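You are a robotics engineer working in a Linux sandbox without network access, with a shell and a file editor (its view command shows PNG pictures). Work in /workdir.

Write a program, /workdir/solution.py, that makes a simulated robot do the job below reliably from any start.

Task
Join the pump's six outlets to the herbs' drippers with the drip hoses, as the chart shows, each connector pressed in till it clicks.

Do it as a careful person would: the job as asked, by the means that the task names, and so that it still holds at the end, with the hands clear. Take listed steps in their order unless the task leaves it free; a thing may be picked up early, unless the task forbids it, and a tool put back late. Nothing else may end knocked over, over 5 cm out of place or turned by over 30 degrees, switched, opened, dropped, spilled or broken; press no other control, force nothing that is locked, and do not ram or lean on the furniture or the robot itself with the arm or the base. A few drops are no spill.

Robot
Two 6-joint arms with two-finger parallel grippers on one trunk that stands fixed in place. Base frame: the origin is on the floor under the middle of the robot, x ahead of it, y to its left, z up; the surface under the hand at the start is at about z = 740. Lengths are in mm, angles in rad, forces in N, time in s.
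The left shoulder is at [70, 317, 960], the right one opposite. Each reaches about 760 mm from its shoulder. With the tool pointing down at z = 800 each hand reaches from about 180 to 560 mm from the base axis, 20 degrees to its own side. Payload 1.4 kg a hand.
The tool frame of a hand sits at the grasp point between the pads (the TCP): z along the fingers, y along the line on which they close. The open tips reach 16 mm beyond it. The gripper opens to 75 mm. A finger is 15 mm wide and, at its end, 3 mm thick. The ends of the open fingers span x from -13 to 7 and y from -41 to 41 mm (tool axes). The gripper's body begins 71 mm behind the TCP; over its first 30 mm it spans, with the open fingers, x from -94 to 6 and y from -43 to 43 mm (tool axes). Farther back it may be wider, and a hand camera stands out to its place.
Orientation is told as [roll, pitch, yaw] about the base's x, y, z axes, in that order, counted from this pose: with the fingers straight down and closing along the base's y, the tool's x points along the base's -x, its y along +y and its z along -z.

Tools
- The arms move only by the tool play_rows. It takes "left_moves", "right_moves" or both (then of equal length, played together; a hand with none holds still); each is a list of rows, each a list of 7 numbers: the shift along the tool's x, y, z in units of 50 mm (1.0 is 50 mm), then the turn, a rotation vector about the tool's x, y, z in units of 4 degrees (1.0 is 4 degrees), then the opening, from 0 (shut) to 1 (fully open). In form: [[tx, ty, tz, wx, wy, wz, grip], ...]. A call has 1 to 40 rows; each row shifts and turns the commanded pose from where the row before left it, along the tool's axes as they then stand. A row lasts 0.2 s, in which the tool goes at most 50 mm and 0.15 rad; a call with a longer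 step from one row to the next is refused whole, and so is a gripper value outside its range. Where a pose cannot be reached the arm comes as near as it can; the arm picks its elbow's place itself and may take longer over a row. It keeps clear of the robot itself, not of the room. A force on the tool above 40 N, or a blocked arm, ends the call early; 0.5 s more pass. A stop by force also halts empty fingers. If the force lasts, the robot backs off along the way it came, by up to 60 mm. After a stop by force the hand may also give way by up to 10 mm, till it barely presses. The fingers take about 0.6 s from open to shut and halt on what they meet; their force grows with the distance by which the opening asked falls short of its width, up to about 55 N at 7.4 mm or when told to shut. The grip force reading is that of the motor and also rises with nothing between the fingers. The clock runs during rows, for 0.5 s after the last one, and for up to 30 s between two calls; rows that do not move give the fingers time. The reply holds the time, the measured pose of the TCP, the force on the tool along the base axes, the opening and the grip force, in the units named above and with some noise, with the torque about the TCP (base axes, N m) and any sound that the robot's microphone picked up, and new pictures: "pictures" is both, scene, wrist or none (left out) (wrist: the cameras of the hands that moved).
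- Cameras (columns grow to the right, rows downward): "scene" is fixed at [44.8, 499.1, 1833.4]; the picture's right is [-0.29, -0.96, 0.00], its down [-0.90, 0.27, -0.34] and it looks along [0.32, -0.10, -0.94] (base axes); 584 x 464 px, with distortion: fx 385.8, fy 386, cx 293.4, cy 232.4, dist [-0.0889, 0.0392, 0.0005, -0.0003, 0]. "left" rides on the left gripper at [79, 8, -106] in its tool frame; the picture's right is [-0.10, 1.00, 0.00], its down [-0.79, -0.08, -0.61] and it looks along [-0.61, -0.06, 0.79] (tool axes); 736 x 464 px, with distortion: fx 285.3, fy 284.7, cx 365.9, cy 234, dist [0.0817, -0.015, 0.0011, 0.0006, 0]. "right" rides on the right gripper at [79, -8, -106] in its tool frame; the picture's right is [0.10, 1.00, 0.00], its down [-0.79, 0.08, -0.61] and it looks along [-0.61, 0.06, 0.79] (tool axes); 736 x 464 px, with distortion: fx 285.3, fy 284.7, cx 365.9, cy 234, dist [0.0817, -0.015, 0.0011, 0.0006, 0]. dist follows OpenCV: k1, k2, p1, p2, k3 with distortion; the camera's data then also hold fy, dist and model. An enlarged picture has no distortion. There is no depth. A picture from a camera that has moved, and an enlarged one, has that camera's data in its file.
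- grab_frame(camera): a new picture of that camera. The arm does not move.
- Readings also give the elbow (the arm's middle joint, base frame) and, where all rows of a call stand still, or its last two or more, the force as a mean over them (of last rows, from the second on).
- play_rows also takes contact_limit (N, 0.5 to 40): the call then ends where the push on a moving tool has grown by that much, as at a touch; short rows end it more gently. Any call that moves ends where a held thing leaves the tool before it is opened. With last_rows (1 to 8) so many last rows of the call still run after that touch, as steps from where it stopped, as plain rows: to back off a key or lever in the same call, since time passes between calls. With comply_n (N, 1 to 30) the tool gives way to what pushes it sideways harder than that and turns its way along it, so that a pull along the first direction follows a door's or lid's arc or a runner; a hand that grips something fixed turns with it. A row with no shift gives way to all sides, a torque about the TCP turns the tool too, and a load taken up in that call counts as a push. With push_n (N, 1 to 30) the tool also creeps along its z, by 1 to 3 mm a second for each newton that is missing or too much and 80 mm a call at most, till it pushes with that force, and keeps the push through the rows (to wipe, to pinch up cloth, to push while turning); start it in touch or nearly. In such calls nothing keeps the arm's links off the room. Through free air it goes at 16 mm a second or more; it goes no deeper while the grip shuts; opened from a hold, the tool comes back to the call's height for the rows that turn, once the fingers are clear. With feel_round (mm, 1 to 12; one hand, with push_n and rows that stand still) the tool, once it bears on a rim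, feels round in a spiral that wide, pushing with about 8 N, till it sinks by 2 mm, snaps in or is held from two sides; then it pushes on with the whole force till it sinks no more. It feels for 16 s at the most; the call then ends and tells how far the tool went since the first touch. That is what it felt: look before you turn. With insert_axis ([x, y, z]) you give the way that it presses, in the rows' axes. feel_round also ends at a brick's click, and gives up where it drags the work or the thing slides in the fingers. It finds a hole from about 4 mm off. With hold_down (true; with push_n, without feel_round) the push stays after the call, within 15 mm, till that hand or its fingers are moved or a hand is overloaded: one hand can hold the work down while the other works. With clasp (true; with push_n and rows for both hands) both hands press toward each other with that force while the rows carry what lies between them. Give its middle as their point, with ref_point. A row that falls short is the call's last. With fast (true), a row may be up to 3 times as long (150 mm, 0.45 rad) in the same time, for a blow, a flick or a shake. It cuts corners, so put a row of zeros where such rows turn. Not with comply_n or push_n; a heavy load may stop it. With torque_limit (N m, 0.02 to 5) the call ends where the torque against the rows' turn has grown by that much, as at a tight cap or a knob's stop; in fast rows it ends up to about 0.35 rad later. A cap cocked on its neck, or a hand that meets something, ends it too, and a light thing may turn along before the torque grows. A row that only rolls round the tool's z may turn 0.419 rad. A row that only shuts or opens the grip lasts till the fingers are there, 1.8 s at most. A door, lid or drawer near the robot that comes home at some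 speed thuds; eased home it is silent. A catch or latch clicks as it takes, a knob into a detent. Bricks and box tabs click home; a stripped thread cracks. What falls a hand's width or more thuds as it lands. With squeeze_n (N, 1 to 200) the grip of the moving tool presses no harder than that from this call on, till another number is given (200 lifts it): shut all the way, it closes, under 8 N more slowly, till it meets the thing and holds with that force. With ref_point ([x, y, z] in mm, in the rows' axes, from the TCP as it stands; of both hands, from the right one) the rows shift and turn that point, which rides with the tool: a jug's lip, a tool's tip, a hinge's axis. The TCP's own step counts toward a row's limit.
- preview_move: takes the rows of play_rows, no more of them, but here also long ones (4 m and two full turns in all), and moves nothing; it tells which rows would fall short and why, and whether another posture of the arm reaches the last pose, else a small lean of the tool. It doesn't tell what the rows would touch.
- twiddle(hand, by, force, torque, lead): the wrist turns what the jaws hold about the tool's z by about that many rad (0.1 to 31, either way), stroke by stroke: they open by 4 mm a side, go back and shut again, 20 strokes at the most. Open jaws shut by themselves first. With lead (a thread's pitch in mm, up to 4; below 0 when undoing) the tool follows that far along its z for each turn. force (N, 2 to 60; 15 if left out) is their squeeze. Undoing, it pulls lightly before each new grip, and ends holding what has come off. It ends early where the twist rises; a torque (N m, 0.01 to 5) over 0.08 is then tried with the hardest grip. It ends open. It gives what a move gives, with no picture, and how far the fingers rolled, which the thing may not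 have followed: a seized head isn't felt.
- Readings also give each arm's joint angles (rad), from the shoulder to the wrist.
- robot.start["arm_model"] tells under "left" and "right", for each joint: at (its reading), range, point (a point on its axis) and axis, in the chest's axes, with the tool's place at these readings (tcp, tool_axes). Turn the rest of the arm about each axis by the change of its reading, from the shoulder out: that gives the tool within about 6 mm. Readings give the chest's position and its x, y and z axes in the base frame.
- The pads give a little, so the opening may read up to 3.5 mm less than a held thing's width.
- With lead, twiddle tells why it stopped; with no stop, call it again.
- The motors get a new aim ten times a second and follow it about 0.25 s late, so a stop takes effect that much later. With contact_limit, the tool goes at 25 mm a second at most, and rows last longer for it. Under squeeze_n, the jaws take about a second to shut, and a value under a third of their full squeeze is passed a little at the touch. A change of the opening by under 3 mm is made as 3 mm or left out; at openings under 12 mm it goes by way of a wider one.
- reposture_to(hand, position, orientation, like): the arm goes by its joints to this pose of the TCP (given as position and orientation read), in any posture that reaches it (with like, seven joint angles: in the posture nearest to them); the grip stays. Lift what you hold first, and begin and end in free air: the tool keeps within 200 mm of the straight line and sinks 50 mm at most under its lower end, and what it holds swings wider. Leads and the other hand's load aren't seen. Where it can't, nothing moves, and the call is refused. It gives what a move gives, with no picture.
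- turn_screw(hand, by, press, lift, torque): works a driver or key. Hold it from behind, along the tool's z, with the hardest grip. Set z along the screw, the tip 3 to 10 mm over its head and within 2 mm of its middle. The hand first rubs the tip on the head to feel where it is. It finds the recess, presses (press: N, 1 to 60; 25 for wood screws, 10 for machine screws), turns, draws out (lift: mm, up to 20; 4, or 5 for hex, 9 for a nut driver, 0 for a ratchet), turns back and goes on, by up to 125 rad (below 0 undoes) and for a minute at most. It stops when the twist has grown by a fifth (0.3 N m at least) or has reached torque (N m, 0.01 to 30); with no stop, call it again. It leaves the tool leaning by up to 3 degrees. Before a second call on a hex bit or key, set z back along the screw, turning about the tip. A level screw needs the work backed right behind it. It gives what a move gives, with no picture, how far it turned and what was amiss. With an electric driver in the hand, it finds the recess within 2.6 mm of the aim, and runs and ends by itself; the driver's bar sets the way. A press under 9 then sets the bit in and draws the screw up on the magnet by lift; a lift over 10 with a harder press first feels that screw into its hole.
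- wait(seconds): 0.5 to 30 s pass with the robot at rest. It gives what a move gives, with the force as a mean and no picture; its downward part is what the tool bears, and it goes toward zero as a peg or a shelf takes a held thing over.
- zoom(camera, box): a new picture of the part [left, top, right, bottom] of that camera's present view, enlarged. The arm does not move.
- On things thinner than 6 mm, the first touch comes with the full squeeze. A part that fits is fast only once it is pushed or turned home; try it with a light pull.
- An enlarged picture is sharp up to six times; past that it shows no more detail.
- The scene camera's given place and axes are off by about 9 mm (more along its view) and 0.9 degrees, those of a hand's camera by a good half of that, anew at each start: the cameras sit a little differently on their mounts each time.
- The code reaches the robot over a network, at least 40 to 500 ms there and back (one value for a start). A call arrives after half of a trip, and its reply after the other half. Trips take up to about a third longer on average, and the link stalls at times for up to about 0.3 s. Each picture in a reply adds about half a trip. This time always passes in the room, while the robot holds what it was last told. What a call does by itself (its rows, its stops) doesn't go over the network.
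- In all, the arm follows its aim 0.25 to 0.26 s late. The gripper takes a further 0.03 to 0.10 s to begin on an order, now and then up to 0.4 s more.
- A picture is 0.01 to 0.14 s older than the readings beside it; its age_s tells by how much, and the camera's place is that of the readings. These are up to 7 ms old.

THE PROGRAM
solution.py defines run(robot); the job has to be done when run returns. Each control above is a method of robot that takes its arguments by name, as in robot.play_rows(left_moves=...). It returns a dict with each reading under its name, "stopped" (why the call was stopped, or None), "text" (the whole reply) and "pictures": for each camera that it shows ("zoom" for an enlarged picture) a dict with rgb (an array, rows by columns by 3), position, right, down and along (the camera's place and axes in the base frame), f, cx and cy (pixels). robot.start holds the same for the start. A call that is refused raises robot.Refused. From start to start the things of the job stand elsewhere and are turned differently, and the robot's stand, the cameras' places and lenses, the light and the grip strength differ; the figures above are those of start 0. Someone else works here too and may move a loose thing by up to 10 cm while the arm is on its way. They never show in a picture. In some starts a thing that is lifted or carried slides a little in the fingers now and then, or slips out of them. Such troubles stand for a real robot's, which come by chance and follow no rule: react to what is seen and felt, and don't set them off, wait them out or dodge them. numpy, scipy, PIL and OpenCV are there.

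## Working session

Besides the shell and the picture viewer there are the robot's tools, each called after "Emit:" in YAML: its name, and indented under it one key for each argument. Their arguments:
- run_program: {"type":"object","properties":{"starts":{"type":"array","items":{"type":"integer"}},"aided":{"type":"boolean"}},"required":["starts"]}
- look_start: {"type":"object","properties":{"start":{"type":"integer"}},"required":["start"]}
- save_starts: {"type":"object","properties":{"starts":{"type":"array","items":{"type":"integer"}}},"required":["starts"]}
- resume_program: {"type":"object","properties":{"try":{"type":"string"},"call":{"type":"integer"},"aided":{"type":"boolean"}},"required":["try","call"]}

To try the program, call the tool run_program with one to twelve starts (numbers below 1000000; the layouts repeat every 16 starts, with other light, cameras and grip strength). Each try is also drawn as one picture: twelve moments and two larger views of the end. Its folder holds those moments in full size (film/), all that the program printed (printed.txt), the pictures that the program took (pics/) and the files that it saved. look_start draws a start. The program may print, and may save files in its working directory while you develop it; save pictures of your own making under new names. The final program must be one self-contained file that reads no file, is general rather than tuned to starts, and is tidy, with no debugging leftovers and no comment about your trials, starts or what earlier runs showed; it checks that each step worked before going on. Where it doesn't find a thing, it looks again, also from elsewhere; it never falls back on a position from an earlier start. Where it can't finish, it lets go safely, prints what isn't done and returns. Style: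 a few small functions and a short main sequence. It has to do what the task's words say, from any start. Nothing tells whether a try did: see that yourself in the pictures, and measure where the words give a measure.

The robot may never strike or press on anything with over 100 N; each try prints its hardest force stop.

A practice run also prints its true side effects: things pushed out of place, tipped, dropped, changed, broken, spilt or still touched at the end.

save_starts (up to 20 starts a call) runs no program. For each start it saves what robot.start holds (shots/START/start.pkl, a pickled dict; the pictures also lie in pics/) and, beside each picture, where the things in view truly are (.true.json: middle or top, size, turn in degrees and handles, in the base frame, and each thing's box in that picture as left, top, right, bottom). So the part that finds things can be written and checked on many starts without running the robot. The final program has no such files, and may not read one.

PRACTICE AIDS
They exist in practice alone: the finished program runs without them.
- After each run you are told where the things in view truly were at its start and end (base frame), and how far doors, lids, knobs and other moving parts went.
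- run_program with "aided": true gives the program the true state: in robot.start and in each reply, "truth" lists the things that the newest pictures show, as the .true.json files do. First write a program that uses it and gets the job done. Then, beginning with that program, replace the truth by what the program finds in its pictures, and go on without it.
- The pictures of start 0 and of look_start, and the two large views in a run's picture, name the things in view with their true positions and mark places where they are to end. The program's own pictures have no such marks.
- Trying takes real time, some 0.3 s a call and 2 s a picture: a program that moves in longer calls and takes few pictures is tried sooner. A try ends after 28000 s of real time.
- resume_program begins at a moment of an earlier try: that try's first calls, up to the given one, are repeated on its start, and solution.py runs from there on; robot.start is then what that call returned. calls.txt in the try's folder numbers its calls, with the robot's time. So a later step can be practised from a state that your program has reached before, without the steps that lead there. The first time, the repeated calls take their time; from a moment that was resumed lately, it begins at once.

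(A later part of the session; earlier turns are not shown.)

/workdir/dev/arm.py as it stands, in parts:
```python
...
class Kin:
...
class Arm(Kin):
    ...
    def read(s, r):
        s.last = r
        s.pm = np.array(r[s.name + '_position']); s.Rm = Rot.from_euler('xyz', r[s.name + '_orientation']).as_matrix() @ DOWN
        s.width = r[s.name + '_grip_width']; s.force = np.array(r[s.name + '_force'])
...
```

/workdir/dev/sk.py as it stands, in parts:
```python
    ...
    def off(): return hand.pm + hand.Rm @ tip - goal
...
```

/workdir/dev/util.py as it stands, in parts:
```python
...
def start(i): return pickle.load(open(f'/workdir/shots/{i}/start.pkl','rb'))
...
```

```bash
cd /workdir && cat dev/vis.py dev/con.py dev/tray.py
```

```text
class View:
    """A picture with its camera's place."""

    def __init__(s, pic, shift=0.0, tint=1.0):
        s.tint = tint
        s.rgb = np.ascontiguousarray(pic['rgb'], dtype=np.float32)
        s.pos = np.array(pic['position'], float) + shift
        s.R = Rot.from_matrix(np.array([pic['right'], pic['down'], pic['along']]).T).as_matrix()
        s.f = np.array([pic['f'], pic.get('fy', pic['f'])])
        s.c = np.array([pic['cx'], pic['cy']])
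        s.dist = np.array(pic.get('dist', np.zeros(5)), float)

    @cached_property
    def orange(s):
        return orangeness(s.rgb, s.tint)

    def scale(s, P):
        """Pixels per mm at P."""
        return s.f[0] / max((P - s.pos) @ s.R[:, 2], 30)

    def project(s, P):
        X = (np.asarray(P, float) - s.pos) @ s.R
        xy = np.clip(X[..., :2] / np.maximum(X[..., 2:], 1e-3), -50, 50)
        x, y = xy[..., 0], xy[..., 1]
        k1, k2, p1, p2 = s.dist[:4]
        rr = np.minimum(x * x + y * y, 3.0)
        k = 1 + k1 * rr + k2 * rr * rr + 2 * (p1 * y + p2 * x)
        return np.stack([x * k + p2 * rr, y * k + p1 * rr], -1) * s.f + s.c

    def rays(s, uv):
        xy = ((np.asarray(uv, float) - s.c) / s.f).reshape(-1, 1, 2)
        xy = cv2.undistortPoints(xy, np.eye(3), s.dist).reshape(-1, 2)
        d = np.c_[xy, np.ones(len(xy))] @ s.R.T
        return d / np.linalg.norm(d, axis=1, keepdims=True)

    def sample(s, P, image=None, outside=0.0):
        uv = s.project(P).astype(np.float32)
        return cv2.remap(s.rgb if image is None else image, uv[..., 0], uv[..., 1], cv2.INTER_LINEAR, borderValue=(outside,) * 3)


def blur(image, sigma):
    return cv2.GaussianBlur(np.float32(image), (0, 0), sigma)


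def plane(origin, u, v, us, vs):
    """Grid of points: rows go along u, columns along v."""
    return np.asarray(origin, float) + np.multiply.outer(us, u)[:, None] + np.multiply.outer(vs, v)[None]


# Rings (place along the axis, radius) of the connector's convex parts; 0 is the body's front face.
SHAPE = [np.array(part) for part in ([(-24, 6.3), (-23.3, 7), (-0.7, 7), (0, 6.3)],
                                     [(0, 2.5), (8.8, 2.5), (11, 1.7)],
                                     [(-32, 2.8), (-24, 4.0)])]
ANGLES = np.linspace(0, np.pi, 25)


def orangeness(rgb, tint):
    """About 1 on a connector, 0.3 on the table and 0.6 in its shadows."""
    r, g, b = cv2.split(blur(rgb, 0.8))
    strength = (r - g) / (tint * np.interp(r, [0, 40, 80, 150, 200, 235, 255], [11, 18, 35, 52, 53, 44, 34]))
    hue = (r - g) / (np.abs(r - b) + 6)
    return np.float32((np.clip(strength / 3.2, 0, 0.55) + np.clip(1.5 * hue - 0.45, 0, 0.55)) * np.clip(9.2 - 10 * hue, 0, 1))


def silhouette(view, face, axis):
    u = unit(np.cross(axis, face - view.pos))
    turn = np.linspace(0, 2 * np.pi, 41)
    ring = np.outer(np.cos(turn), u) + np.outer(np.sin(turn), np.cross(axis, u))
    mask = np.zeros(view.rgb.shape[:2], np.uint8)
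    for part in SHAPE:
        uv = view.project(np.vstack([face + s * axis + r * ring for s, r in part]))
        cv2.fillConvexPoly(mask, cv2.convexHull(np.int32(uv * 16)), 1, shift=4)
    return mask


def edges(view, mask, reach):
    """Rays through the orange edges within reach pixels of the mask's outline, which of them border on something dark,
    and how many places were searched."""
    contours = cv2.findContours(mask, cv2.RETR_EXTERNAL, cv2.CHAIN_APPROX_NONE)[0]
    if not contours:
        return np.zeros((0, 3)), np.zeros(0, bool), 1
    uv = max(contours, key=len)[:, 0].astype(float)
    normal = gaussian_filter1d(uv, 1.5, 0, order=1, mode='wrap')[:, ::-1] * [-1, 1]
    normal /= np.linalg.norm(normal, axis=1, keepdims=True) + 1e-9
    w = int(np.clip(len(uv) / 40, 4, 9))
    uv, normal = uv[::len(uv) // 160 + 1], normal[::len(uv) // 160 + 1]
    t = np.arange(-int(2 * reach) - w, int(2 * reach) + w + 1) / 2
    x, y = np.float32(uv[:, None] + t[:, None] * normal[:, None]).transpose(2, 0, 1)
    level, colour = (cv2.remap(image, x, y, cv2.INTER_LINEAR, borderMode=cv2.BORDER_REPLICATE) for image in (view.orange, view.rgb))
    inner, outer = level[:, :-2 * w], level[:, 2 * w:]
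    drop = (np.clip(inner, 0.45, 1.1) - np.clip(outer, 0.45, 1.1)) * (1 - 0.3 * (t[w:-w] / reach) ** 2)
    k, best = np.arange(len(uv)), drop.argmax(1)
    colour = colour[k[:, None], best[:, None] + np.arange(2 * w + 1)]
    inside, outside = colour[:, :2].mean(1), colour[:, -2:].mean(1)
    share = np.einsum('ijk,ik->ij', colour - outside[:, None], inside - outside) / (((inside - outside) ** 2).sum(1, keepdims=True) + 1)
    uv = uv + normal * (t[best] - 0.25 + np.clip(share, 0, 1).sum(1) / 2)[:, None]
    seen = drop[k, best] > 0.13
    return view.rays(uv)[seen], (outside[:, 0] < 0.45 * inside[:, 0])[seen], len(uv)


def clearance(eye, rays, face, axis):
    """By how much each ray passes outside the connector."""
    cos = rays @ axis
    along = axis - cos[:, None] * rays
    sin = np.linalg.norm(along, axis=1) + 1e-9
    along /= sin[:, None]
    u, v = along @ (eye - face), np.abs(np.cross(rays, along) @ (eye - face))
    reach = np.outer(u, np.cos(ANGLES)) + np.outer(v, np.sin(ANGLES))
    length, girth = np.outer(sin, np.cos(ANGLES)), np.hypot(np.outer(cos, np.cos(ANGLES)), np.sin(ANGLES))
    return np.min([(reach - np.max([s * length + r * girth for s, r in part], 0)).max(1) for part in SHAPE], 0)


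def align(view, face, axis, reach):
    """Shift the connector across the line of sight, by up to reach mm, onto the best matching orange patch."""
    mid = face - 11 * axis
    scale = view.scale(mid)
    k = min(1.0, 1.5 / scale)
    level, mask = (cv2.resize(np.float32(a), None, fx=k, fy=k, interpolation=cv2.INTER_AREA) for a in (np.clip(view.orange - 0.55, 0, 0.35), silhouette(view, face, axis)))
    n = int(reach * scale * k) + 1
    score = cv2.matchTemplate(np.pad(level, n), mask - 0.8 * blur(mask, 4 * scale * k), cv2.TM_CCORR)
    score *= 1 - 0.35 * (np.hypot(*np.mgrid[-n:n + 1, -n:n + 1]) / n)
    uv = view.project(mid) + (np.array(cv2.minMaxLoc(score)[3]) - n) / k
    return face - mid + view.pos + np.linalg.norm(mid - view.pos) * view.rays(uv)[0]


def fit_connector(view, face, axis, prior, reaches=(3, 2, 1, 0.5)):
    """Refine a connector's pose on its outline; also gives the share of the outline that is borne out."""
    scale = view.scale(face)
    noise = max(0.15, 0.5 / scale)
    for reach in reaches:
        rays, dark, count = edges(view, silhouette(view, face, axis), max(2.0, reach * scale))
        if len(rays) < 10:
            return face, axis, 0.0
        u = unit(np.cross(axis, face - view.pos))
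        moves = np.block([[np.eye(3), np.zeros((3, 3))], [0.5 * u, 0.05 * u], [0.5 * np.cross(axis, u), 0.05 * np.cross(axis, u)]])
        def misfit(x): return np.r_[clearance(view.pos, rays, x[:3], unit(x[3:])), prior(x[:3], unit(x[3:]))]
        x, sigma = np.r_[face, axis], max(noise, reach / 3)
        for _ in range(5):
            r = misfit(x)
            d = r[:len(rays)]
            weight = np.ones(len(r))
            weight[:len(rays)] = np.where(dark & (d < -sigma), 0.2, 0.6) / np.hypot(sigma, d)
            J = np.array([misfit(x + 0.02 * move) - r for move in moves]).T / 0.02
            x = x - np.linalg.lstsq(J * weight[:, None], r * weight, rcond=None)[0] @ moves
        face, axis = x[:3], unit(x[3:])
    view.dbg = (rays, dark)
    return face, axis, np.sum(np.exp(-(d / (2.5 * noise)) ** 2)) / count


def find_fingertips(view, p, R, rgb):
    """Where the two fingertips seem to be, in the tool frame."""
    xs, tips = np.arange(-12, 24, 0.1), []
    for side in (-1, 1):
        ys = side * np.arange(14, 46, 0.1)
        grey = view.sample(plane(p + 16 * R[:, 2], R[:, 0], R[:, 1], xs, ys), blur(rgb[..., 0], 0.8), np.nan)
        low, high = np.nanpercentile(grey, [2, 75])
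        dark = cv2.morphologyEx(np.uint8(grey < low + 0.35 * (high - low)), cv2.MORPH_OPEN, np.ones((5, 5)))
        _, label, stats, _ = cv2.connectedComponentsWithStats(dark)
        i, j = np.nonzero(label == 1 + stats[1:, 4].argmax())
        tips.append([xs[i.max()], ys[j[i == i.max() - 15]].mean(), 16, (i == i.max() - 15).sum()/10])
    return np.array(tips)


# Mouths of the six outlets and the six drippers, each from left to right, in the planter's frame (back, left, up).
SOCKETS = np.array([(0, 100 - 40 * k, 0) for k in range(6)] + [(73.5, 165 - 66 * k, 21.5) for k in range(6)])


def find_pump(view):
    """Rough pose of the planter from the row of six dark outlets, and how clear the row is."""
    xs, ys = np.arange(140, 520), np.arange(40, 620)
    grey = blur(np.log(view.sample(plane((0, 0, TABLE + 56), *np.eye(3)[:2], xs, ys)).max(2) + 10), 1.5)
    r = np.hypot(*np.mgrid[-15:16, -15:16])
    spot = cv2.erode(grey, np.uint8(np.abs(r - 14) < 0.6)) - cv2.dilate(grey, np.uint8(r < 5))
    spot = cv2.dilate(np.clip(spot, 0, 0.4) + 0.05 * spot, np.ones((3, 3)))
    best = 0, None, None
    for yaw in np.radians(np.arange(-30, 31, 1.5)):
        for size in np.arange(0.88, 1.13, 0.03):
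            steps = np.int32(np.round(size * SOCKETS[:6] @ rv(yaw * UP).T))
            score = sum(np.roll(spot, -step[:2], (0, 1)) for step in steps) / 6
            i, j = np.unravel_index(score.argmax(), score.shape)
            if score[i, j] > best[0]:
                best = score[i, j], view.pos + ([xs[i], ys[j], TABLE + 56] - view.pos) / size, rv(yaw * UP)
    return best


def find_socket(view, P, R, outlet, reach, hidden=None):
    """Middle of the socket's mouth near P, in the plane through P, and how well it matches."""
    pixel = 1 / view.scale(P)
    step = max(0.12, pixel / 3)
    n, m = int(6.5 / step), int(reach / step) + 1
    span = np.arange(-n - m, n + m + 1) * step
    grid = plane(P, R[:, 0], R[:, 1], span, span)
    patch = np.log(view.sample(grid).mean(2) + 12)
    r = np.hypot(*np.mgrid[-n:n + 1, -n:n + 1]) * step
    model = blur(np.where(r < 2.9, 0, np.where(r < 3.65, 1, 0.2 if outlet else 0.75)), 0.9 * pixel / step)
    seen = np.ones_like(patch) if hidden is None else 1 - view.sample(grid, np.float32(hidden))
    disc = np.float32(r < 6.5)
    def total(a, b): return cv2.matchTemplate(seen * a, disc * b, cv2.TM_CCORR).astype(float)
    patch -= patch.mean()
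    count = total(1, 1) + 1e-3
    sp, sm = total(patch, 1), total(1, model)
    spread = (total(patch * patch, 1) - sp * sp / count + 1e-3 * count) * (total(1, model * model) - sm * sm / count)
    score = (total(patch, model) - sp * sm / count) / np.sqrt(np.maximum(spread, 1e-6)) * np.minimum(1, 1.6 * count / disc.sum())
    i, j = np.unravel_index(score[1:-1, 1:-1].argmax(), (2 * m - 1,) * 2)
    def peak(a): return np.clip((a[0] - a[2]) / min(2 * (a[0] + a[2] - 2 * a[1]), -1e-9), -1, 1)
    return P + step * R @ [i + 1 - m + peak(score[i:i + 3, j + 1]), j + 1 - m + peak(score[i + 1, j:j + 3]), 0], score[i + 1, j + 1]


def fit_planter(view, p, R, reach):
    """Refine the planter's pose on the mouths in view; also gives the sockets that agree."""
    x = np.zeros(6)
    def places(x): return p + x[:3] + SOCKETS @ (rv(x[3:] / 200) @ R).T
    for reach in (reach, 2.5):
        marks = [find_socket(view, P, rv(x[3:] / 200) @ R, k < 6, reach) for k, P in enumerate(places(x))]
        seen = np.nonzero([score > 0.55 for _, score in marks])[0]
        rays = np.array([unit(P - view.pos) for P, _ in marks])
        def miss(x): return np.cross(places(x) - view.pos, rays)[seen]
        for scale in (3, 0.3):
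            x = least_squares(lambda x: np.r_[miss(x).ravel(), x / 100], x, loss='cauchy', f_scale=scale).x
    view.dbg = marks, seen, np.linalg.norm(miss(x), axis=1)
    return p + x[:3], rv(x[3:] / 200) @ R, seen[np.linalg.norm(miss(x), axis=1) < 1]
```

```bash
cd /workdir && cat dev/sk.py dev/e8.py dev/e12.py dev/e13.py dev/dbg.py dev/off.py dev/t8.py
```

```text
TABLE = 740.0
CORNER = np.array([7.0, 0, 16])


def calibrate(hand, poses):
    """Find the camera's true place on the hand from the fingertips, and its colour cast from the table."""
    hand.g, rgb = 60, 0
    for k, pose in enumerate(poses):
        hand.line(*pose)
        view = hand.zoom(hand.pm + hand.Rm @ CORNER, 29)
        rgb = np.maximum(rgb, view.rgb)
        a, b = find_fingertips(view, hand.pm, hand.Rm, rgb)
        scale = (hand.width + 3.3) / (b[1] - a[1])
        if k and abs(a[0] - b[0]) < 1.2 and abs(scale - 1) < 0.12 and max(abs(a[3] - 3.6), abs(b[3] - 3.6)) < 1:
            hand.offset = CORNER - scale * ((a + b)[:3] / 2 - hand.lens.pos) - hand.lens.pos
            red, green = view.rgb[..., 0], view.rgb[..., 1]
            hand.tint = np.clip((np.median((red - green)[red > 90]) + 25) / 55, 0.75, 1.2)
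            return
    raise Trouble('the fingertips are not to be seen')


def lying(face, axis):
    return [(face[2] - TABLE - 7) / 10, axis[2] / 0.04]


def near(face, axis, mm, rad):
    return lambda f, a: np.r_[(f - face) / mm, (a - axis) / rad]


def find_lying(view):
    """Connectors that lie on the table, as (front face, axis)."""
    found = []
    count, label = cv2.connectedComponents(np.uint8(view.orange > 0.72))
    for k in np.nonzero(np.bincount(label.ravel())[1:] > 40)[0] + 1:
        rays = view.rays(np.argwhere(label == k)[:, ::-1])
        if rays[:, 2].max() > -0.3:
            continue
        P = view.pos + rays * (TABLE + 7 - view.pos[2]) / rays[:, 2:]
        mid = P.mean(0)
        spread, axes = np.linalg.eigh(np.cov(P.T))
        if 6 ** 2 < spread[2] < 22 ** 2 and 2.5 ** 2 < spread[1] < 11 ** 2:
            face, axis, score = max((fit_connector(view, mid + 11 * a, a, lying) for a in (axes[:, 2], -axes[:, 2])), key=lambda f: f[2])
            if score > 0.7:
                found.append((face, axis))
    return found


def track(hand, face, axis, reach, rad=0.1):
    """Look closely at the connector that is expected here and return its pose."""
    view = hand.zoom(face - 11 * axis, 20 + reach)
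    f, a, score = fit_connector(view, align(view, face, axis, reach), axis, near(face, axis, reach / 2, rad))
    LOG('fit', f, a, 'moved', f - face, round(score, 2)); DRAW(view, f, a, getattr(view, 'dbg', None))
    if score < 0.4:
        raise Trouble('a connector is not where it was')
    return f, a


def pin_pose(face, axis, tilt, gap):
    """Pose in which the fingers stand on the table beside the pin, gap mm before the body."""
    flat = unit(axis * [1, 1, 0])
    R = ori(np.degrees(np.arctan2(-flat[1], -flat[0])), tilt)
    t = np.radians(tilt)
    ahead = 12.5 * np.cos(t) + (13 + 12.5 * np.sin(t)) * np.tan(np.radians(39) + t) + gap
    return face + ahead * flat - 6.3 * UP - R @ CORNER, R


def pick_pin(hand, face, axis, tilt):
    hand.g = 26
    for height, reach in ((60, 30), (16, 10)):
        p, R = pin_pose(face, axis, tilt, 4)
        hand.line(p + height * UP, R)
        face, axis = track(hand, face, axis, reach)
    p, R = pin_pose(face, axis, tilt, 4)
    hand.g = 16
    hand.settle(p, R, step=8, within=1.5)
    face, axis = track(hand, face, axis, 5)
    hand.grip(9)
    hand.settle(*pin_pose(face, axis, tilt, -1), step=3, within=3)
    hand.grip(0)
    hand.held = hand.to_tool(face, axis)
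    hand.line(hand.p + 30 * UP, step=15)
    if not 2 < hand.width < 7:
        raise Trouble('the pin was missed')


def body_pose(face, axis, side, beta=18):
    """Pose in which the fingers hold the body from behind."""
    y = unit(side - axis * (axis @ side))
    z = rv(-np.radians(beta) * y) @ axis
    R = np.c_[np.cross(y, z), y, z]
    return face - 5.5 * axis - R @ [1.5, 0, 16], R


def hand_over(right, left):
    face, axis = right.held
    R = ori(60, 40 - np.degrees(np.arctan2(axis[0], axis[2])))
    right.line(np.array([330, 30, 920]) - R @ face, R)
    face, axis = right.to_base(face, axis)
    left.g = 36
    for back, reach in ((70, 45), (30, 12), (0, 5)):
        p, R = body_pose(face, axis, right.Rm[:, 1])
        left.settle(p - back * R @ [-0.3, 0, 1], R, step=35 if back > 40 else 12, within=1.2 + back)
        face, axis = track(left, face, axis, reach)
    left.settle(*body_pose(face, axis, right.Rm[:, 1]), step=5)
    face, axis = track(left, face, axis, 5)
    left.held = left.to_tool(face, axis); LOG('held', left.held)
    left.grip(0)
    if not 10 < left.width < 16:
        raise Trouble('the body was missed')
    right.grip(22)
    right.line(right.p + 25 * axis - 15 * right.R[:, 2], step=15)
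    right.line(right.p - 70 * right.R[:, 2])
    left.held = left.to_tool(*track(left, *left.to_base(*left.held), 3)); LOG('held', left.held)


def upright(hand, up, yaw):
    """Orientation in which the held connector points straight down."""
    axis = hand.held[1]
    R = ori(yaw, -np.degrees(np.arctan2(axis[0], axis[2])))
    return rv(np.cross(R @ axis, -up)) @ R


def poke(hand, goal, up):
    """Lower the pin at goal; tells whether it went into a hole."""
    tip = hand.held[0] + 11 * hand.held[1]
    def off(): return hand.pm + hand.Rm @ tip - goal
    hand.line(goal + 1.5 * up - hand.R @ tip, step=2)
    for k in range(8):
        miss = off() - up * (up @ off())
        if np.linalg.norm(miss) < 0.5:
            break
        hand.line(hand.p - 0.35 * miss + up * np.clip(1.2 - up @ off(), -0.3, 0.6))
    rest = hand.force @ up
    LOG('poke from', off())
    hand.line(hand.p - 3 * up, step=1)
    for _ in range(10):
        LOG('   at', off(), round(hand.force @ up - rest, 1))
        if up @ off() < -4.5:
            return True
        if hand.force @ up - rest > 9:
            break
        hand.line(hand.p - 1.2 * up)
    return False


def run(robot):
    left, right = Arm(robot, 'left'), Arm(robot, 'right')
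    calibrate(right, [((300 - 12 * k, -80 - 25 * k, 930), ori(10 + 15 * k, 0)) for k in range(5)])
    calibrate(left, [((300 - 12 * k, 560 + 15 * k, 930), ori(35 + 15 * k, 0)) for k in range(5)])
    left.line((300, 300, 1000), ori(30, -10))
    right.g = 0; right.line((370, -60, 950), ori(0, 0))
    v = right.look(); found = find_lying(v)
    for f in found: LOG(f); DRAW(v, *f)
    pick_pin(right, *max(found, key=lambda f: right.margin(*pin_pose(*f, -32, 0))), -32)
    right.line(right.p + 200 * UP)
    hand_over(right, left)
    szoom(robot, left.p, 200); right.zoom(left.pm, 60)


def run(robot):
    left, right = Arm(robot, 'left'), Arm(robot, 'right')
    left.offset = np.array([1.52, .58, 8.44]); left.g = 0
    left.held = np.array([2.78, -1.1, 20.75]) + 0.01 * np.array([77, 9, -118]), unit([0.31, -.01, 0.95])
    left.line((300, 60, 1000), ori(30, -10))
    left.line((320, 283, 900), ori(0, -18))
    p, R = np.array([353.7, 285.3, 788.3]), rv(np.radians([1.66, .5, 3.3]))
    up = R[:, 2]; Rt = upright(left, up, 0); tip = left.held[0] + 11 * left.held[1]
    for k in (3, 1, 8, 7, 2):
        S = p + R @ SOCKETS[k]
        left.line(left.p + 45 * up); left.line(S + 40 * up - Rt @ tip, Rt); left.line(S + 7 * up - Rt @ tip, Rt, step=10)
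        v = left.look(); p, R, ok = fit_planter(v, p, R, 8); S = p + R @ SOCKETS[k]
        v = left.zoom(S + 12 * up, 22); S2, sc = find_socket(v, S, R, k < 6, 4, cv2.dilate(silhouette(v, *left.to_base(*left.held)), np.ones((9, 9))))
        LOG('socket', k, S, S2 - S, sc); S = S2
        for _ in range(6):
            if poke(left, S, up): break
            T = left.pm + left.Rm @ tip
            v = left.zoom(S + 12 * up, 22); S2, sc = find_socket(v, T, R, k < 6, 4, cv2.dilate(silhouette(v, *left.to_base(*left.held)), np.ones((9, 9))))
            LOG('missed by', T - S2, sc, 'goal shift', S2 - S); RING(v, S2, up); DRAW(v, *left.to_base(*left.held))
            left.line(left.p + 5 * up, step=2); S = S + 0.7 * (S2 - S - up * (up @ (S2 - S)))
    left.line(left.pm - 3 * up, step=1.5)
    for _ in range(14):
        r = left.line(left.p - 1.2 * up); LOG('press', left.pm + left.Rm @ tip - S, left.force, {k: v for k, v in r.items() if 'sound' in k})
        if left.force[2] > 33 or r['stopped']: break
    szoom(robot, S + 10 * up, 25); left.zoom(S + 12 * up, 22)
    left.line(S - 11 * up - Rt @ tip, step=3)
    left.grip(26); szoom(robot, S + 10 * up, 25); left.zoom(S + 12 * up, 22)
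    left.line(left.p + 40 * up); left.zoom(S, 40); szoom(robot, S + 50 * up, 120)


def run(robot):
    left = Arm(robot, 'left'); left.g = 0; S = np.array([353, 305, 797.])
    left.p, left.R = left.pm, left.Rm
    r0 = left.grip(0); szoom(robot, S + 5 * UP, 15)
    for rep in range(2):
        for k in range(30):
            r = left.line(left.p - 1 * UP + 0.15 * left.force * [1, 1, 0]); LOG('P', left.pm, left.force, set(r) - set(r0))
            if left.force[2] > 33: break
        szoom(robot, S + 5 * UP, 15)
        for k in range(22 if rep == 0 else 7):
            r = left.line(left.p + 1 * UP + 0.15 * left.force * [1, 1, 0]); LOG('U', left.pm, left.force, set(r) - set(r0))
        szoom(robot, S + 5 * UP, 15)


# ---- development hooks
import time as _time
np.set_printoptions(precision=2, suppress=True, linewidth=200)
SCENE = []
_N = [0, None, None]
_LOG = open('log.txt', 'w')
def LOG(*a): print(f'[{_N[0]}]', *a, file=_LOG, flush=True)
def DRAW(v, face, axis, o=None):
    if _N[1] is not v: _N[1], _N[2] = v, np.uint8(v.rgb).copy()
    im = _N[2]; u = unit(np.cross(axis, face - v.pos)); w = np.cross(axis, u); A = np.linspace(0, 2 * np.pi, 30)
    for part in SHAPE:
        for a, r in part[[0, -1]]: cv2.polylines(im, [np.int32(v.project(face + a * axis + r * (np.outer(np.cos(A), u) + np.outer(np.sin(A), w))) * 16)], True, (0, 255, 0), 1, cv2.LINE_AA, 4)
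        for sg in (1, -1): cv2.polylines(im, [np.int32(v.project([face + a * axis + sg * r * u for a, r in part]) * 16)], False, (0, 255, 0), 1, cv2.LINE_AA, 4)
    if o is not None:
        for p, d in zip(v.project(v.pos + o[0]), o[1]): cv2.circle(im, tuple(map(int, p.round())), 1, (0, 128, 255) if d else (255, 255, 255), -1)
    cv2.imwrite(f'd{_N[0]:04d}.jpg', im[:, :, ::-1])
def RING(v, P, up, r=3.3, col=(0, 255, 255)):
    if _N[1] is not v: _N[1], _N[2] = v, np.uint8(v.rgb).copy()
    u = unit(np.cross(up, P - v.pos)); w = np.cross(up, u); A = np.linspace(0, 2 * np.pi, 30)
    cv2.polylines(_N[2], [np.int32(v.project(P + r * (np.outer(np.cos(A), u) + np.outer(np.sin(A), w))) * 16)], True, col, 1, cv2.LINE_AA, 4)
    cv2.imwrite(f'd{_N[0]:04d}.jpg', _N[2][:, :, ::-1])
def szoom(robot, P, half=60):
    if not SCENE: SCENE.append(robot.start['pictures'].get('scene') or robot.grab_frame(camera='scene')['pictures']['scene'])
    c = View(SCENE[0]); u, v = c.project(P); h = half * c.f[0] / np.linalg.norm(P - c.pos)
    try: return robot.zoom(camera='scene', box=[int(max(0, u - h * 1.25)), int(max(0, v - h)), int(min(584, u + h * 1.25)), int(min(464, v + h))])
    except robot.Refused as e: print('szoom', e)
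class Spy:
    def __init__(s, robot): s._r = robot; s.start = robot.start; s.Refused = robot.Refused; s.arms = {}
    def __getattr__(s, name):
        def call(**kw):
            r = getattr(s._r, name)(**kw); _N[0] += 1
            if name == 'play_rows':
                for n in ('left', 'right'):
                    if n + '_moves' in kw and n in s.arms:
                        a = s.arms[n]; a.read(r)
                        extra = [l for l in r['text'].split('\n') if not l.startswith(('left_', 'right_', 'chest', 'time', 'left joints', 'right joints', 'head pan')) and l != r['stopped']]
                        LOG(n[0].upper(), 't', r['time'], len(kw[n + '_moves']), 'cmd', a.p.round(1), 'err', (a.pm - a.p).round(1), np.degrees(rlog(a.Rm @ a.R.T)).round(1), 'F', a.force, 'w', a.width, (r['stopped'] or '')[:150], extra or '')
            elif r.get('truth'):
                tt = [(t['centre'], t.get('tilt', 0)) for t in r['truth'] if t['centre'][2] > 755 and 'connector' in t['name']]
                if tt: LOG('   truth', tt)
            return r
        return call
_init = Arm.__init__
def _init2(s, robot, name): _init(s, robot, name); robot.arms[name] = s
Arm.__init__ = _init2
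_run = run
def run(robot):
    try: _run(Spy(robot))
    except Exception:
        import traceback; LOG(traceback.format_exc()); print(traceback.format_exc()[-150:])
import glob,json,time,os,sys
sys.path.insert(0,'/workdir/dev'); os.chdir('/workdir/tmp')
def run(r): pass
for f in os.environ.get('PARTS','arm vis con tray sk dbg').split(): exec(open(f'/workdir/dev/{f}.py').read())
from util import load,save,start
for f in glob.glob('/workdir/tmp/d0*.jpg'): os.remove(f)
LOG=print
def pics(d,kind): return [f[:-4] for f in sorted(glob.glob(f'/workdir/runs/{d}/pics/*{kind}.png'),key=lambda f:int(f.split('/')[-1].split('_')[0]))]
def mont(cols,w): os.system(f'python3 /workdir/dev/mont.py /workdir/tmp/m.jpg {cols} {w} /workdir/tmp/d0*.jpg')
exec(open('/workdir/dev/off.py').read())
out=[]
for i in (0,1,8,11,12,3):
    v=View(load(pics(f'009_start{i}','left')[1] if i!=3 else pics('008_start3','left')[1]))
    sc,p,R=find_pump(v); p,R,ok=fit_planter(v,p,R,8)
    sl=R@[np.sin(.61),0,np.cos(.61)]
    im=np.uint8(v.sample(plane(p+R@[168,0,-56],sl,R[:,1],np.arange(200,-60,-1),np.arange(280,-280,-1)))).copy()
    im[200,::5]=(255,0,0); im[100,::5]=(255,0,0); im[::5,280]=(255,0,0); out.append(im)
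save('/workdir/tmp/m.jpg',np.vstack([np.hstack(out[:3]),np.hstack(out[3:])]))
```

View /workdir/start0/pics/000_scene.png

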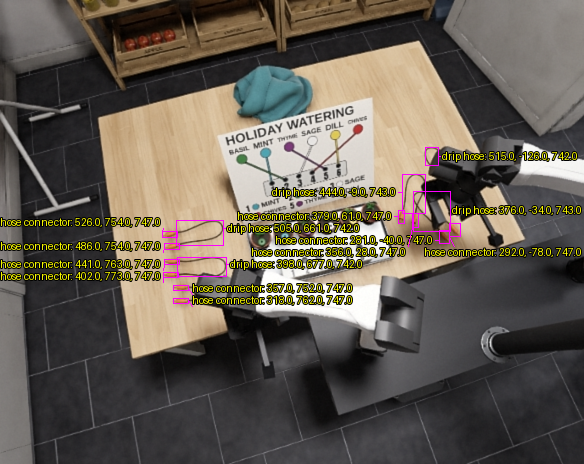

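```bash
cd /workdir && cat dev/util.py dev/mont.py && ls shots/0 shots/0/pics runs/012_start3 runs/017_start3 | head -150 && python3 dev/mont.py tmp/m.jpg 4 480 $(for i in 0 1 2 3 4 5 6 7 8 9 10 11 12 13 14 15; do echo shots/$i/pics/*scene.png; done)
```

```text
import json,cv2,numpy as np,pickle,sys
sys.path.insert(0,'/workdir/dev')
from kin import *
def load(p):
    d=json.load(open(p+'.json')); d={k:(np.array(v) if isinstance(v,list) else v) for k,v in d.items()}
    d['rgb']=cv2.imread(p+'.png')[:,:,::-1].copy(); return d
def KD(c): return np.array([[c['f'],0,c['cx']],[0,c.get('fy',c['f']),c['cy']],[0,0,1.]]),np.array(c.get('dist',np.zeros(5)),float)
def CR(c): return np.array([c['right'],c['down'],c['along']]).T
def proj(c,P):
    P=np.asarray(P,float); X=(P.reshape(-1,3)-c['position'])@CR(c); K,D=KD(c)
    return cv2.projectPoints(X,np.zeros(3),np.zeros(3),K,D)[0].reshape(P.shape[:-1]+(2,))
def ray(c,uv):
    K,D=KD(c); x=cv2.undistortPoints(np.array(uv,float).reshape(-1,1,2),K,D).reshape(-1,2)
    d=np.c_[x,np.ones(len(x))]@CR(c).T; return d/np.linalg.norm(d,axis=1)[:,None]
def ortho(c,o,u,v,ur,vr,s):
    a,b=np.meshgrid(np.arange(ur[0],ur[1],1/s),np.arange(vr[0],vr[1],1/s))
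    m=proj(c,np.array(o)+a[...,None]*np.array(u)+b[...,None]*np.array(v)).astype(np.float32)
    return cv2.remap(c['rgb'],m[...,0],m[...,1],cv2.INTER_CUBIC)
def grid(im,ur,vr,s,st=20):
    im=im.copy()
    for a in range(-1000,1000,st):
        if ur[0]<=a<ur[1]: x=int((a-ur[0])*s); im[::4,x]=(255,0,0); cv2.putText(im,str(a),(x+1,10),0,.35,(255,255,0))
        if vr[0]<=a<vr[1]: y=int((a-vr[0])*s); im[y,::4]=(255,0,0); cv2.putText(im,str(a),(0,y-1),0,.35,(255,255,0))
    return im
def save(p,im): cv2.imwrite(p,np.ascontiguousarray(im[:,:,::-1]))
def start(i): return pickle.load(open(f'/workdir/shots/{i}/start.pkl','rb'))
def drawc(im,v,face,axis,SHAPE,col=(0,255,0),s=1):
    u=np.cross(axis,face-v.pos);u/=np.linalg.norm(u);w=np.cross(axis,u);A=np.linspace(0,2*np.pi,30)
    for part in SHAPE:
        for k,(a,r) in enumerate(part):
            if k in (0,len(part)-1): cv2.polylines(im,[np.int32(((v.project(face+a*axis+r*(np.outer(np.cos(A),u)+np.outer(np.sin(A),w)))+.5)*s-.5)*16)],True,col,1,cv2.LINE_AA,4)
        for sg in (1,-1): cv2.polylines(im,[np.int32(((v.project([face+a*axis+sg*r*u for a,r in part])+.5)*s-.5)*16)],False,col,1,cv2.LINE_AA,4)
import sys,cv2,numpy as np
out,cols,w=sys.argv[1],int(sys.argv[2]),int(sys.argv[3]); fs=sys.argv[4:]
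ims=[]
for f in fs:
    im=cv2.imread(f); h=int(w*464/736); s=min(w/im.shape[1],h/im.shape[0])
    im=cv2.resize(im,None,fx=s,fy=s,interpolation=cv2.INTER_AREA if s<1 else cv2.INTER_CUBIC)[:h,:w]
    c=np.zeros((h,w,3),np.uint8); c[:im.shape[0],:im.shape[1]]=im
    cv2.putText(c,f.split('/')[-1][:-4],(4,14),0,.45,(0,255,255),1); ims.append(c)
while len(ims)%cols: ims.append(ims[0]*0)
cv2.imwrite(out,np.vstack([np.hstack(ims[k:k+cols]) for k in range(0,len(ims),cols)]))
runs/012_start3:
calls.txt
d0011.jpg
d0013.jpg
d0015.jpg
d0017.jpg
d0025.jpg
d0027.jpg
d0030.jpg
d0034.jpg
d0039.jpg
film
film.png
log.txt
pics
printed.txt
solution.py

runs/017_start3:
calls.txt
d0094.jpg
film
film.png
log.txt
pics
printed.txt
solution.py

shots/0:
pics
start.pkl

shots/0/pics:
000_left.json
000_left.png
000_left.true.json
000_right.json
000_right.png
000_right.true.json
000_scene.json
000_scene.png
000_scene.true.json
```

View /workdir/tmp/m.jpg

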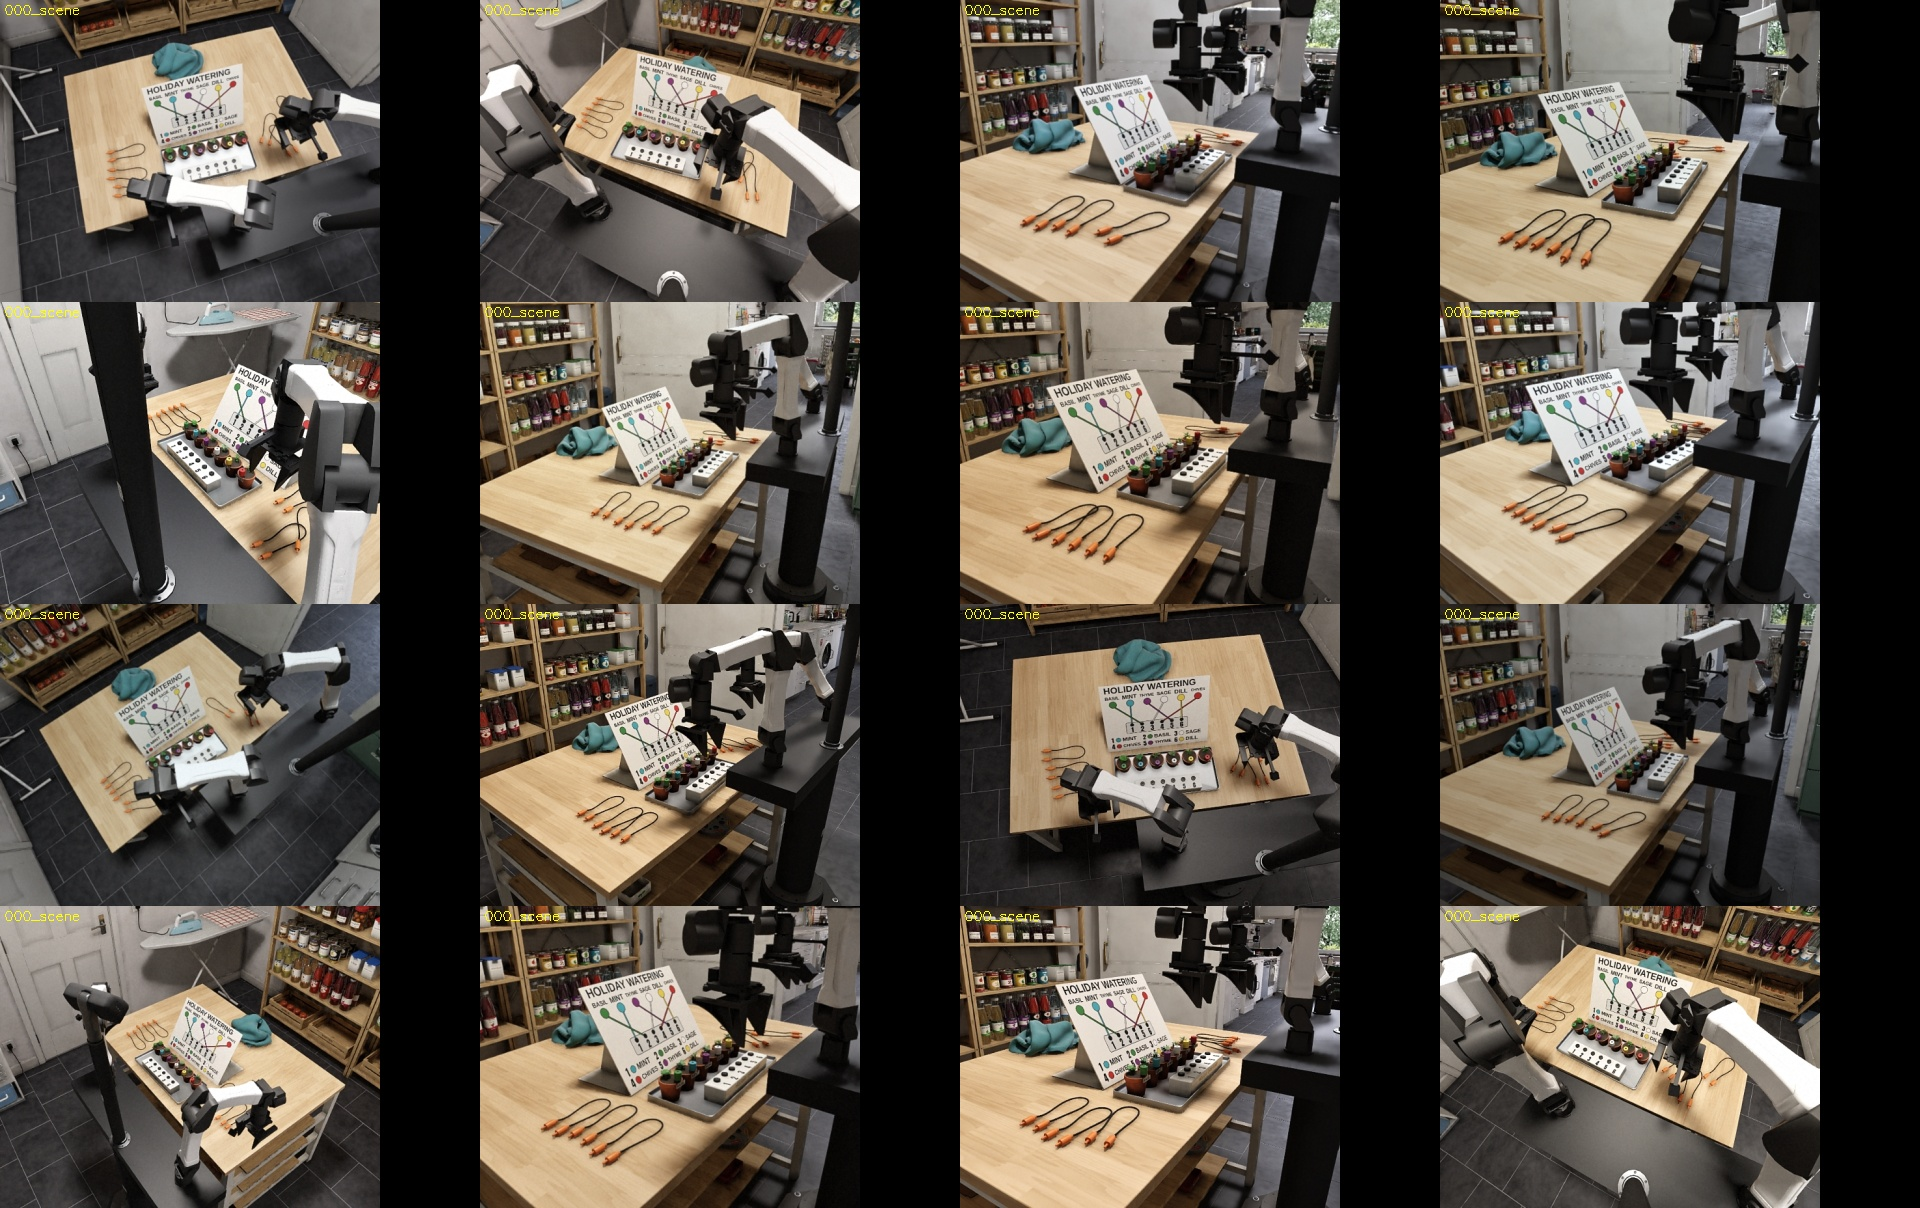

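```bash
cd /workdir && sed -n 8,70p runs/012_start3/log.txt | cut -c1-190; cat > dev/t9.py <<'E'
exec(open('/workdir/dev/off.py').read())
s=start(3); K={n:Kin(s['arm_model'][n],np.array(s['chest position'])) for n in ('left','right')}
print(K['left'].L,K['left'].w,K['left'].lo,K['left'].hi,K['left'].base,K['left'].r0,K['left'].crank)
for i in range(16): print(i,start(i)['chest position'],end=' ')
E
python3 dev/t9.py
```

```text
[11] (array([ 345.75, -142.22,  740.66]), array([-0.97, -0.26, -0.  ]))
[11] (array([472.44,  61.88, 762.84]), array([ 0.83,  0.55, -0.  ]))
[11] (array([ 500.29, -181.33,  752.83]), array([-1.  , -0.02, -0.01]))
[11] (array([493.82,  28.47, 763.11]), array([0.85, 0.52, 0.01]))
[11] (array([ 496.42, -141.06,  756.41]), array([-1.  , -0.05, -0.03]))
[11] (array([858.81, 510.81, 744.32]), array([-1.  , -0.08, -0.01]))
[12] R t 14.4 6 cmd [ 478.5 -142.   827.4] err [-0.   1.1  3. ] [ 0.3 -0.1 -0.1] F [0.4 0.  0.9] w 26.0  
[13] fit [ 491.86 -151.19  758.91] [-1.   -0.04 -0.09] moved [ -4.56 -10.14   2.49] 0.93
[14] R t 15.8 2 cmd [ 474.  -151.9  785.9] err [1.4 1.  1.3] [ 0.1 -0.2  0.1] F [-1.  -0.7  1.2] w 26.0  
[15] fit [ 488.87 -152.49  758.54] [-1.   -0.04 -0.09] moved [-2.99 -1.3  -0.37] 0.97
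[16] R t 18.6 9 cmd [ 471.  -153.1  769.5] err [-0.1  0.   0.2] [ 0.  -0.1  0.2] F [ 0.   0.  -0.3] w 16.1  
[17] fit [ 487.76 -152.83  758.39] [-1.   -0.03 -0.09] moved [-1.11 -0.34 -0.15] 0.92
[18] R t 20.2 2 cmd [ 471.  -153.1  769.5] err [1.3 0.4 0.9] [ 0.1 -0.2  0.1] F [-1.6 -0.3  0.4] w 8.1  
[19] R t 22.4 8 cmd [ 474.8 -153.3  769.4] err [-0.   0.5  0.8] [ 0.  -0.1  0.2] F [1.4 0.2 0.3] w 8.1  
[20] R t 23.5 2 cmd [ 474.8 -153.3  769.4] err [-0.   0.6  0.9] [ 0.  -0.2  0.2] F [ 0.7  0.8 -0.2] w 3.4  
[21] R t 24.6 2 cmd [ 474.8 -153.3  799.4] err [-1.   0.1 -1.4] [-0.   0.   0.3] F [-0.1 -0.6 -0.8] w 3.4  
[22] R t 26.4 6 cmd [ 474.8 -153.3  999.4] err [-0.6 -1.1  2.4] [-0.   0.1  0.3] F [-1.5 -1.3 -1.4] w 3.4  
[23] R t 29.2 10 cmd [320.7  15.1 919.3] err [ 0.3 -1.6  2.5] [ 0.1  0.  -0.3] F [-0.5 -0.7  2.3] w 3.4  
[24] L t 32.6 14 cmd [ 339.6   43.3 1013.8] err [ 0.5 -0.5  0.1] [-0.  -0.1 -0.3] F [ 0.3 -0.5  0.4] w 35.9  
[25] fit [336.47  28.4  887.95] [-0.43 -0.57 -0.71] moved [  6.06   0.05 -34.61] 0.82
[26] L t 36.2 13 cmd [348.9  41.9 936.1] err [-0.8  0.  -0.2] [ 0.1  0.1 -0.1] F [-1.6  0.3 -0.9] w 35.9  
[27] fit [339.83  24.64 890.61] [-0.44 -0.58 -0.69] moved [ 3.36 -3.76  2.66] 0.82
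[28] L t 39.0 9 cmd [347.9  34.8 907.8] err [0.2 0.8 0.8] [ 0.1 -0.2 -0.1] F [-0.2  1.8  0.2] w 35.9  
[29] L t 40.9 6 cmd [347.9  34.8 907.8] err [0.3 0.5 0.3] [ 0.1 -0.2 -0.1] F [1.2 0.  0.4] w 35.9  
[30] fit [340.24  21.99 891.06] [-0.43 -0.57 -0.7 ] moved [ 0.41 -2.65  0.45] 0.82
[31] L t 43.2 7 cmd [348.2  31.9 908.4] err [ 0.  -1.1  1. ] [-0.1 -0.1 -0.2] F [-1.5  0.9  0.1] w 35.9  
[32] L t 45.1 6 cmd [348.2  31.9 908.4] err [ 0.  -0.1  0.8] [ 0.   0.1 -0.1] F [-0.4  0.8  0.1] w 35.9  
[33] L t 47.0 6 cmd [348.2  31.9 908.4] err [-0.4 -0.6  0.7] [ 0.   0.1 -0.2] F [-2.3  1.1  0.2] w 35.9  
[34] fit [340.13  22.08 891.55] [-0.43 -0.57 -0.7 ] moved [-0.11  0.09  0.49] 0.84
[34] held (array([ 2.44,  0.11, 21.12]), array([ 0.31, -0.01,  0.95]))
[35] L t 48.5 2 cmd [348.2  31.9 908.4] err [-0.3 -0.4  0.7] [ 0.   0.1 -0.2] F [ 0.2 -0.1 -0.4] w 12.7  
[36] R t 49.8 2 cmd [320.7  15.1 919.3] err [ 0.6 -1.3  2. ] [-0.1  0.2 -0.3] F [-0.3 -0.1 -1.3] w 22.4  
[37] R t 51.0 3 cmd [302.6 -11.9 905.2] err [-0.6  0.  -0.3] [-0.1  0.4 -0.1] F [ 0.6  2.  -0.9] w 22.4  
[38] R t 52.1 2 cmd [268.4 -71.  920.7] err [-2.5 -0.2 -2.5] [-0.3  0.6 -0.2] F [-0.4  0.9  2.3] w 22.4  
[39] fit [340.48  21.95 892.01] [-0.43 -0.56 -0.71] moved [ 0.25 -0.34  0.46] 0.58
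[39] held (array([ 2.78, -0.26, 20.75]), array([ 0.3 , -0.  ,  0.95]))
[np.float64(264.0159464880863), np.float64(252.1702797714274), np.float64(74.05017636319586)] [ -44.05    0.03 -166.29] [-2.58 -1.54  0.03 -1.54  0.03 -2.06] [3.02 2.06 3.05 1.54 3.11 2.06] [ 60.2 300.  960. ] 20.030227157973002 0.24017463430426167
0 [-0.0, -0.0, 959.9] 1 [-0.0, -0.1, 960.0] 2 [0.0, -0.1, 959.9] 3 [0.2, -0.0, 960.0] 4 [-0.2, -0.0, 959.9] 5 [-0.1, -0.0, 959.9] 6 [0.2, 0.2, 960.2] 7 [-0.1, 0.0, 959.8] 8 [-0.0, -0.0, 960.0] 9 [0.1, -0.3, 960.0] 10 [-0.2, 0.1, 960.0] 11 [-0.0, -0.1, 959.9] 12 [0.0, 0.1, 959.8] 13 [0.2, -0.1, 959.9] 14 [-0.0, -0.0, 959.8] 15 [0.0, -0.2, 960.0] 
```

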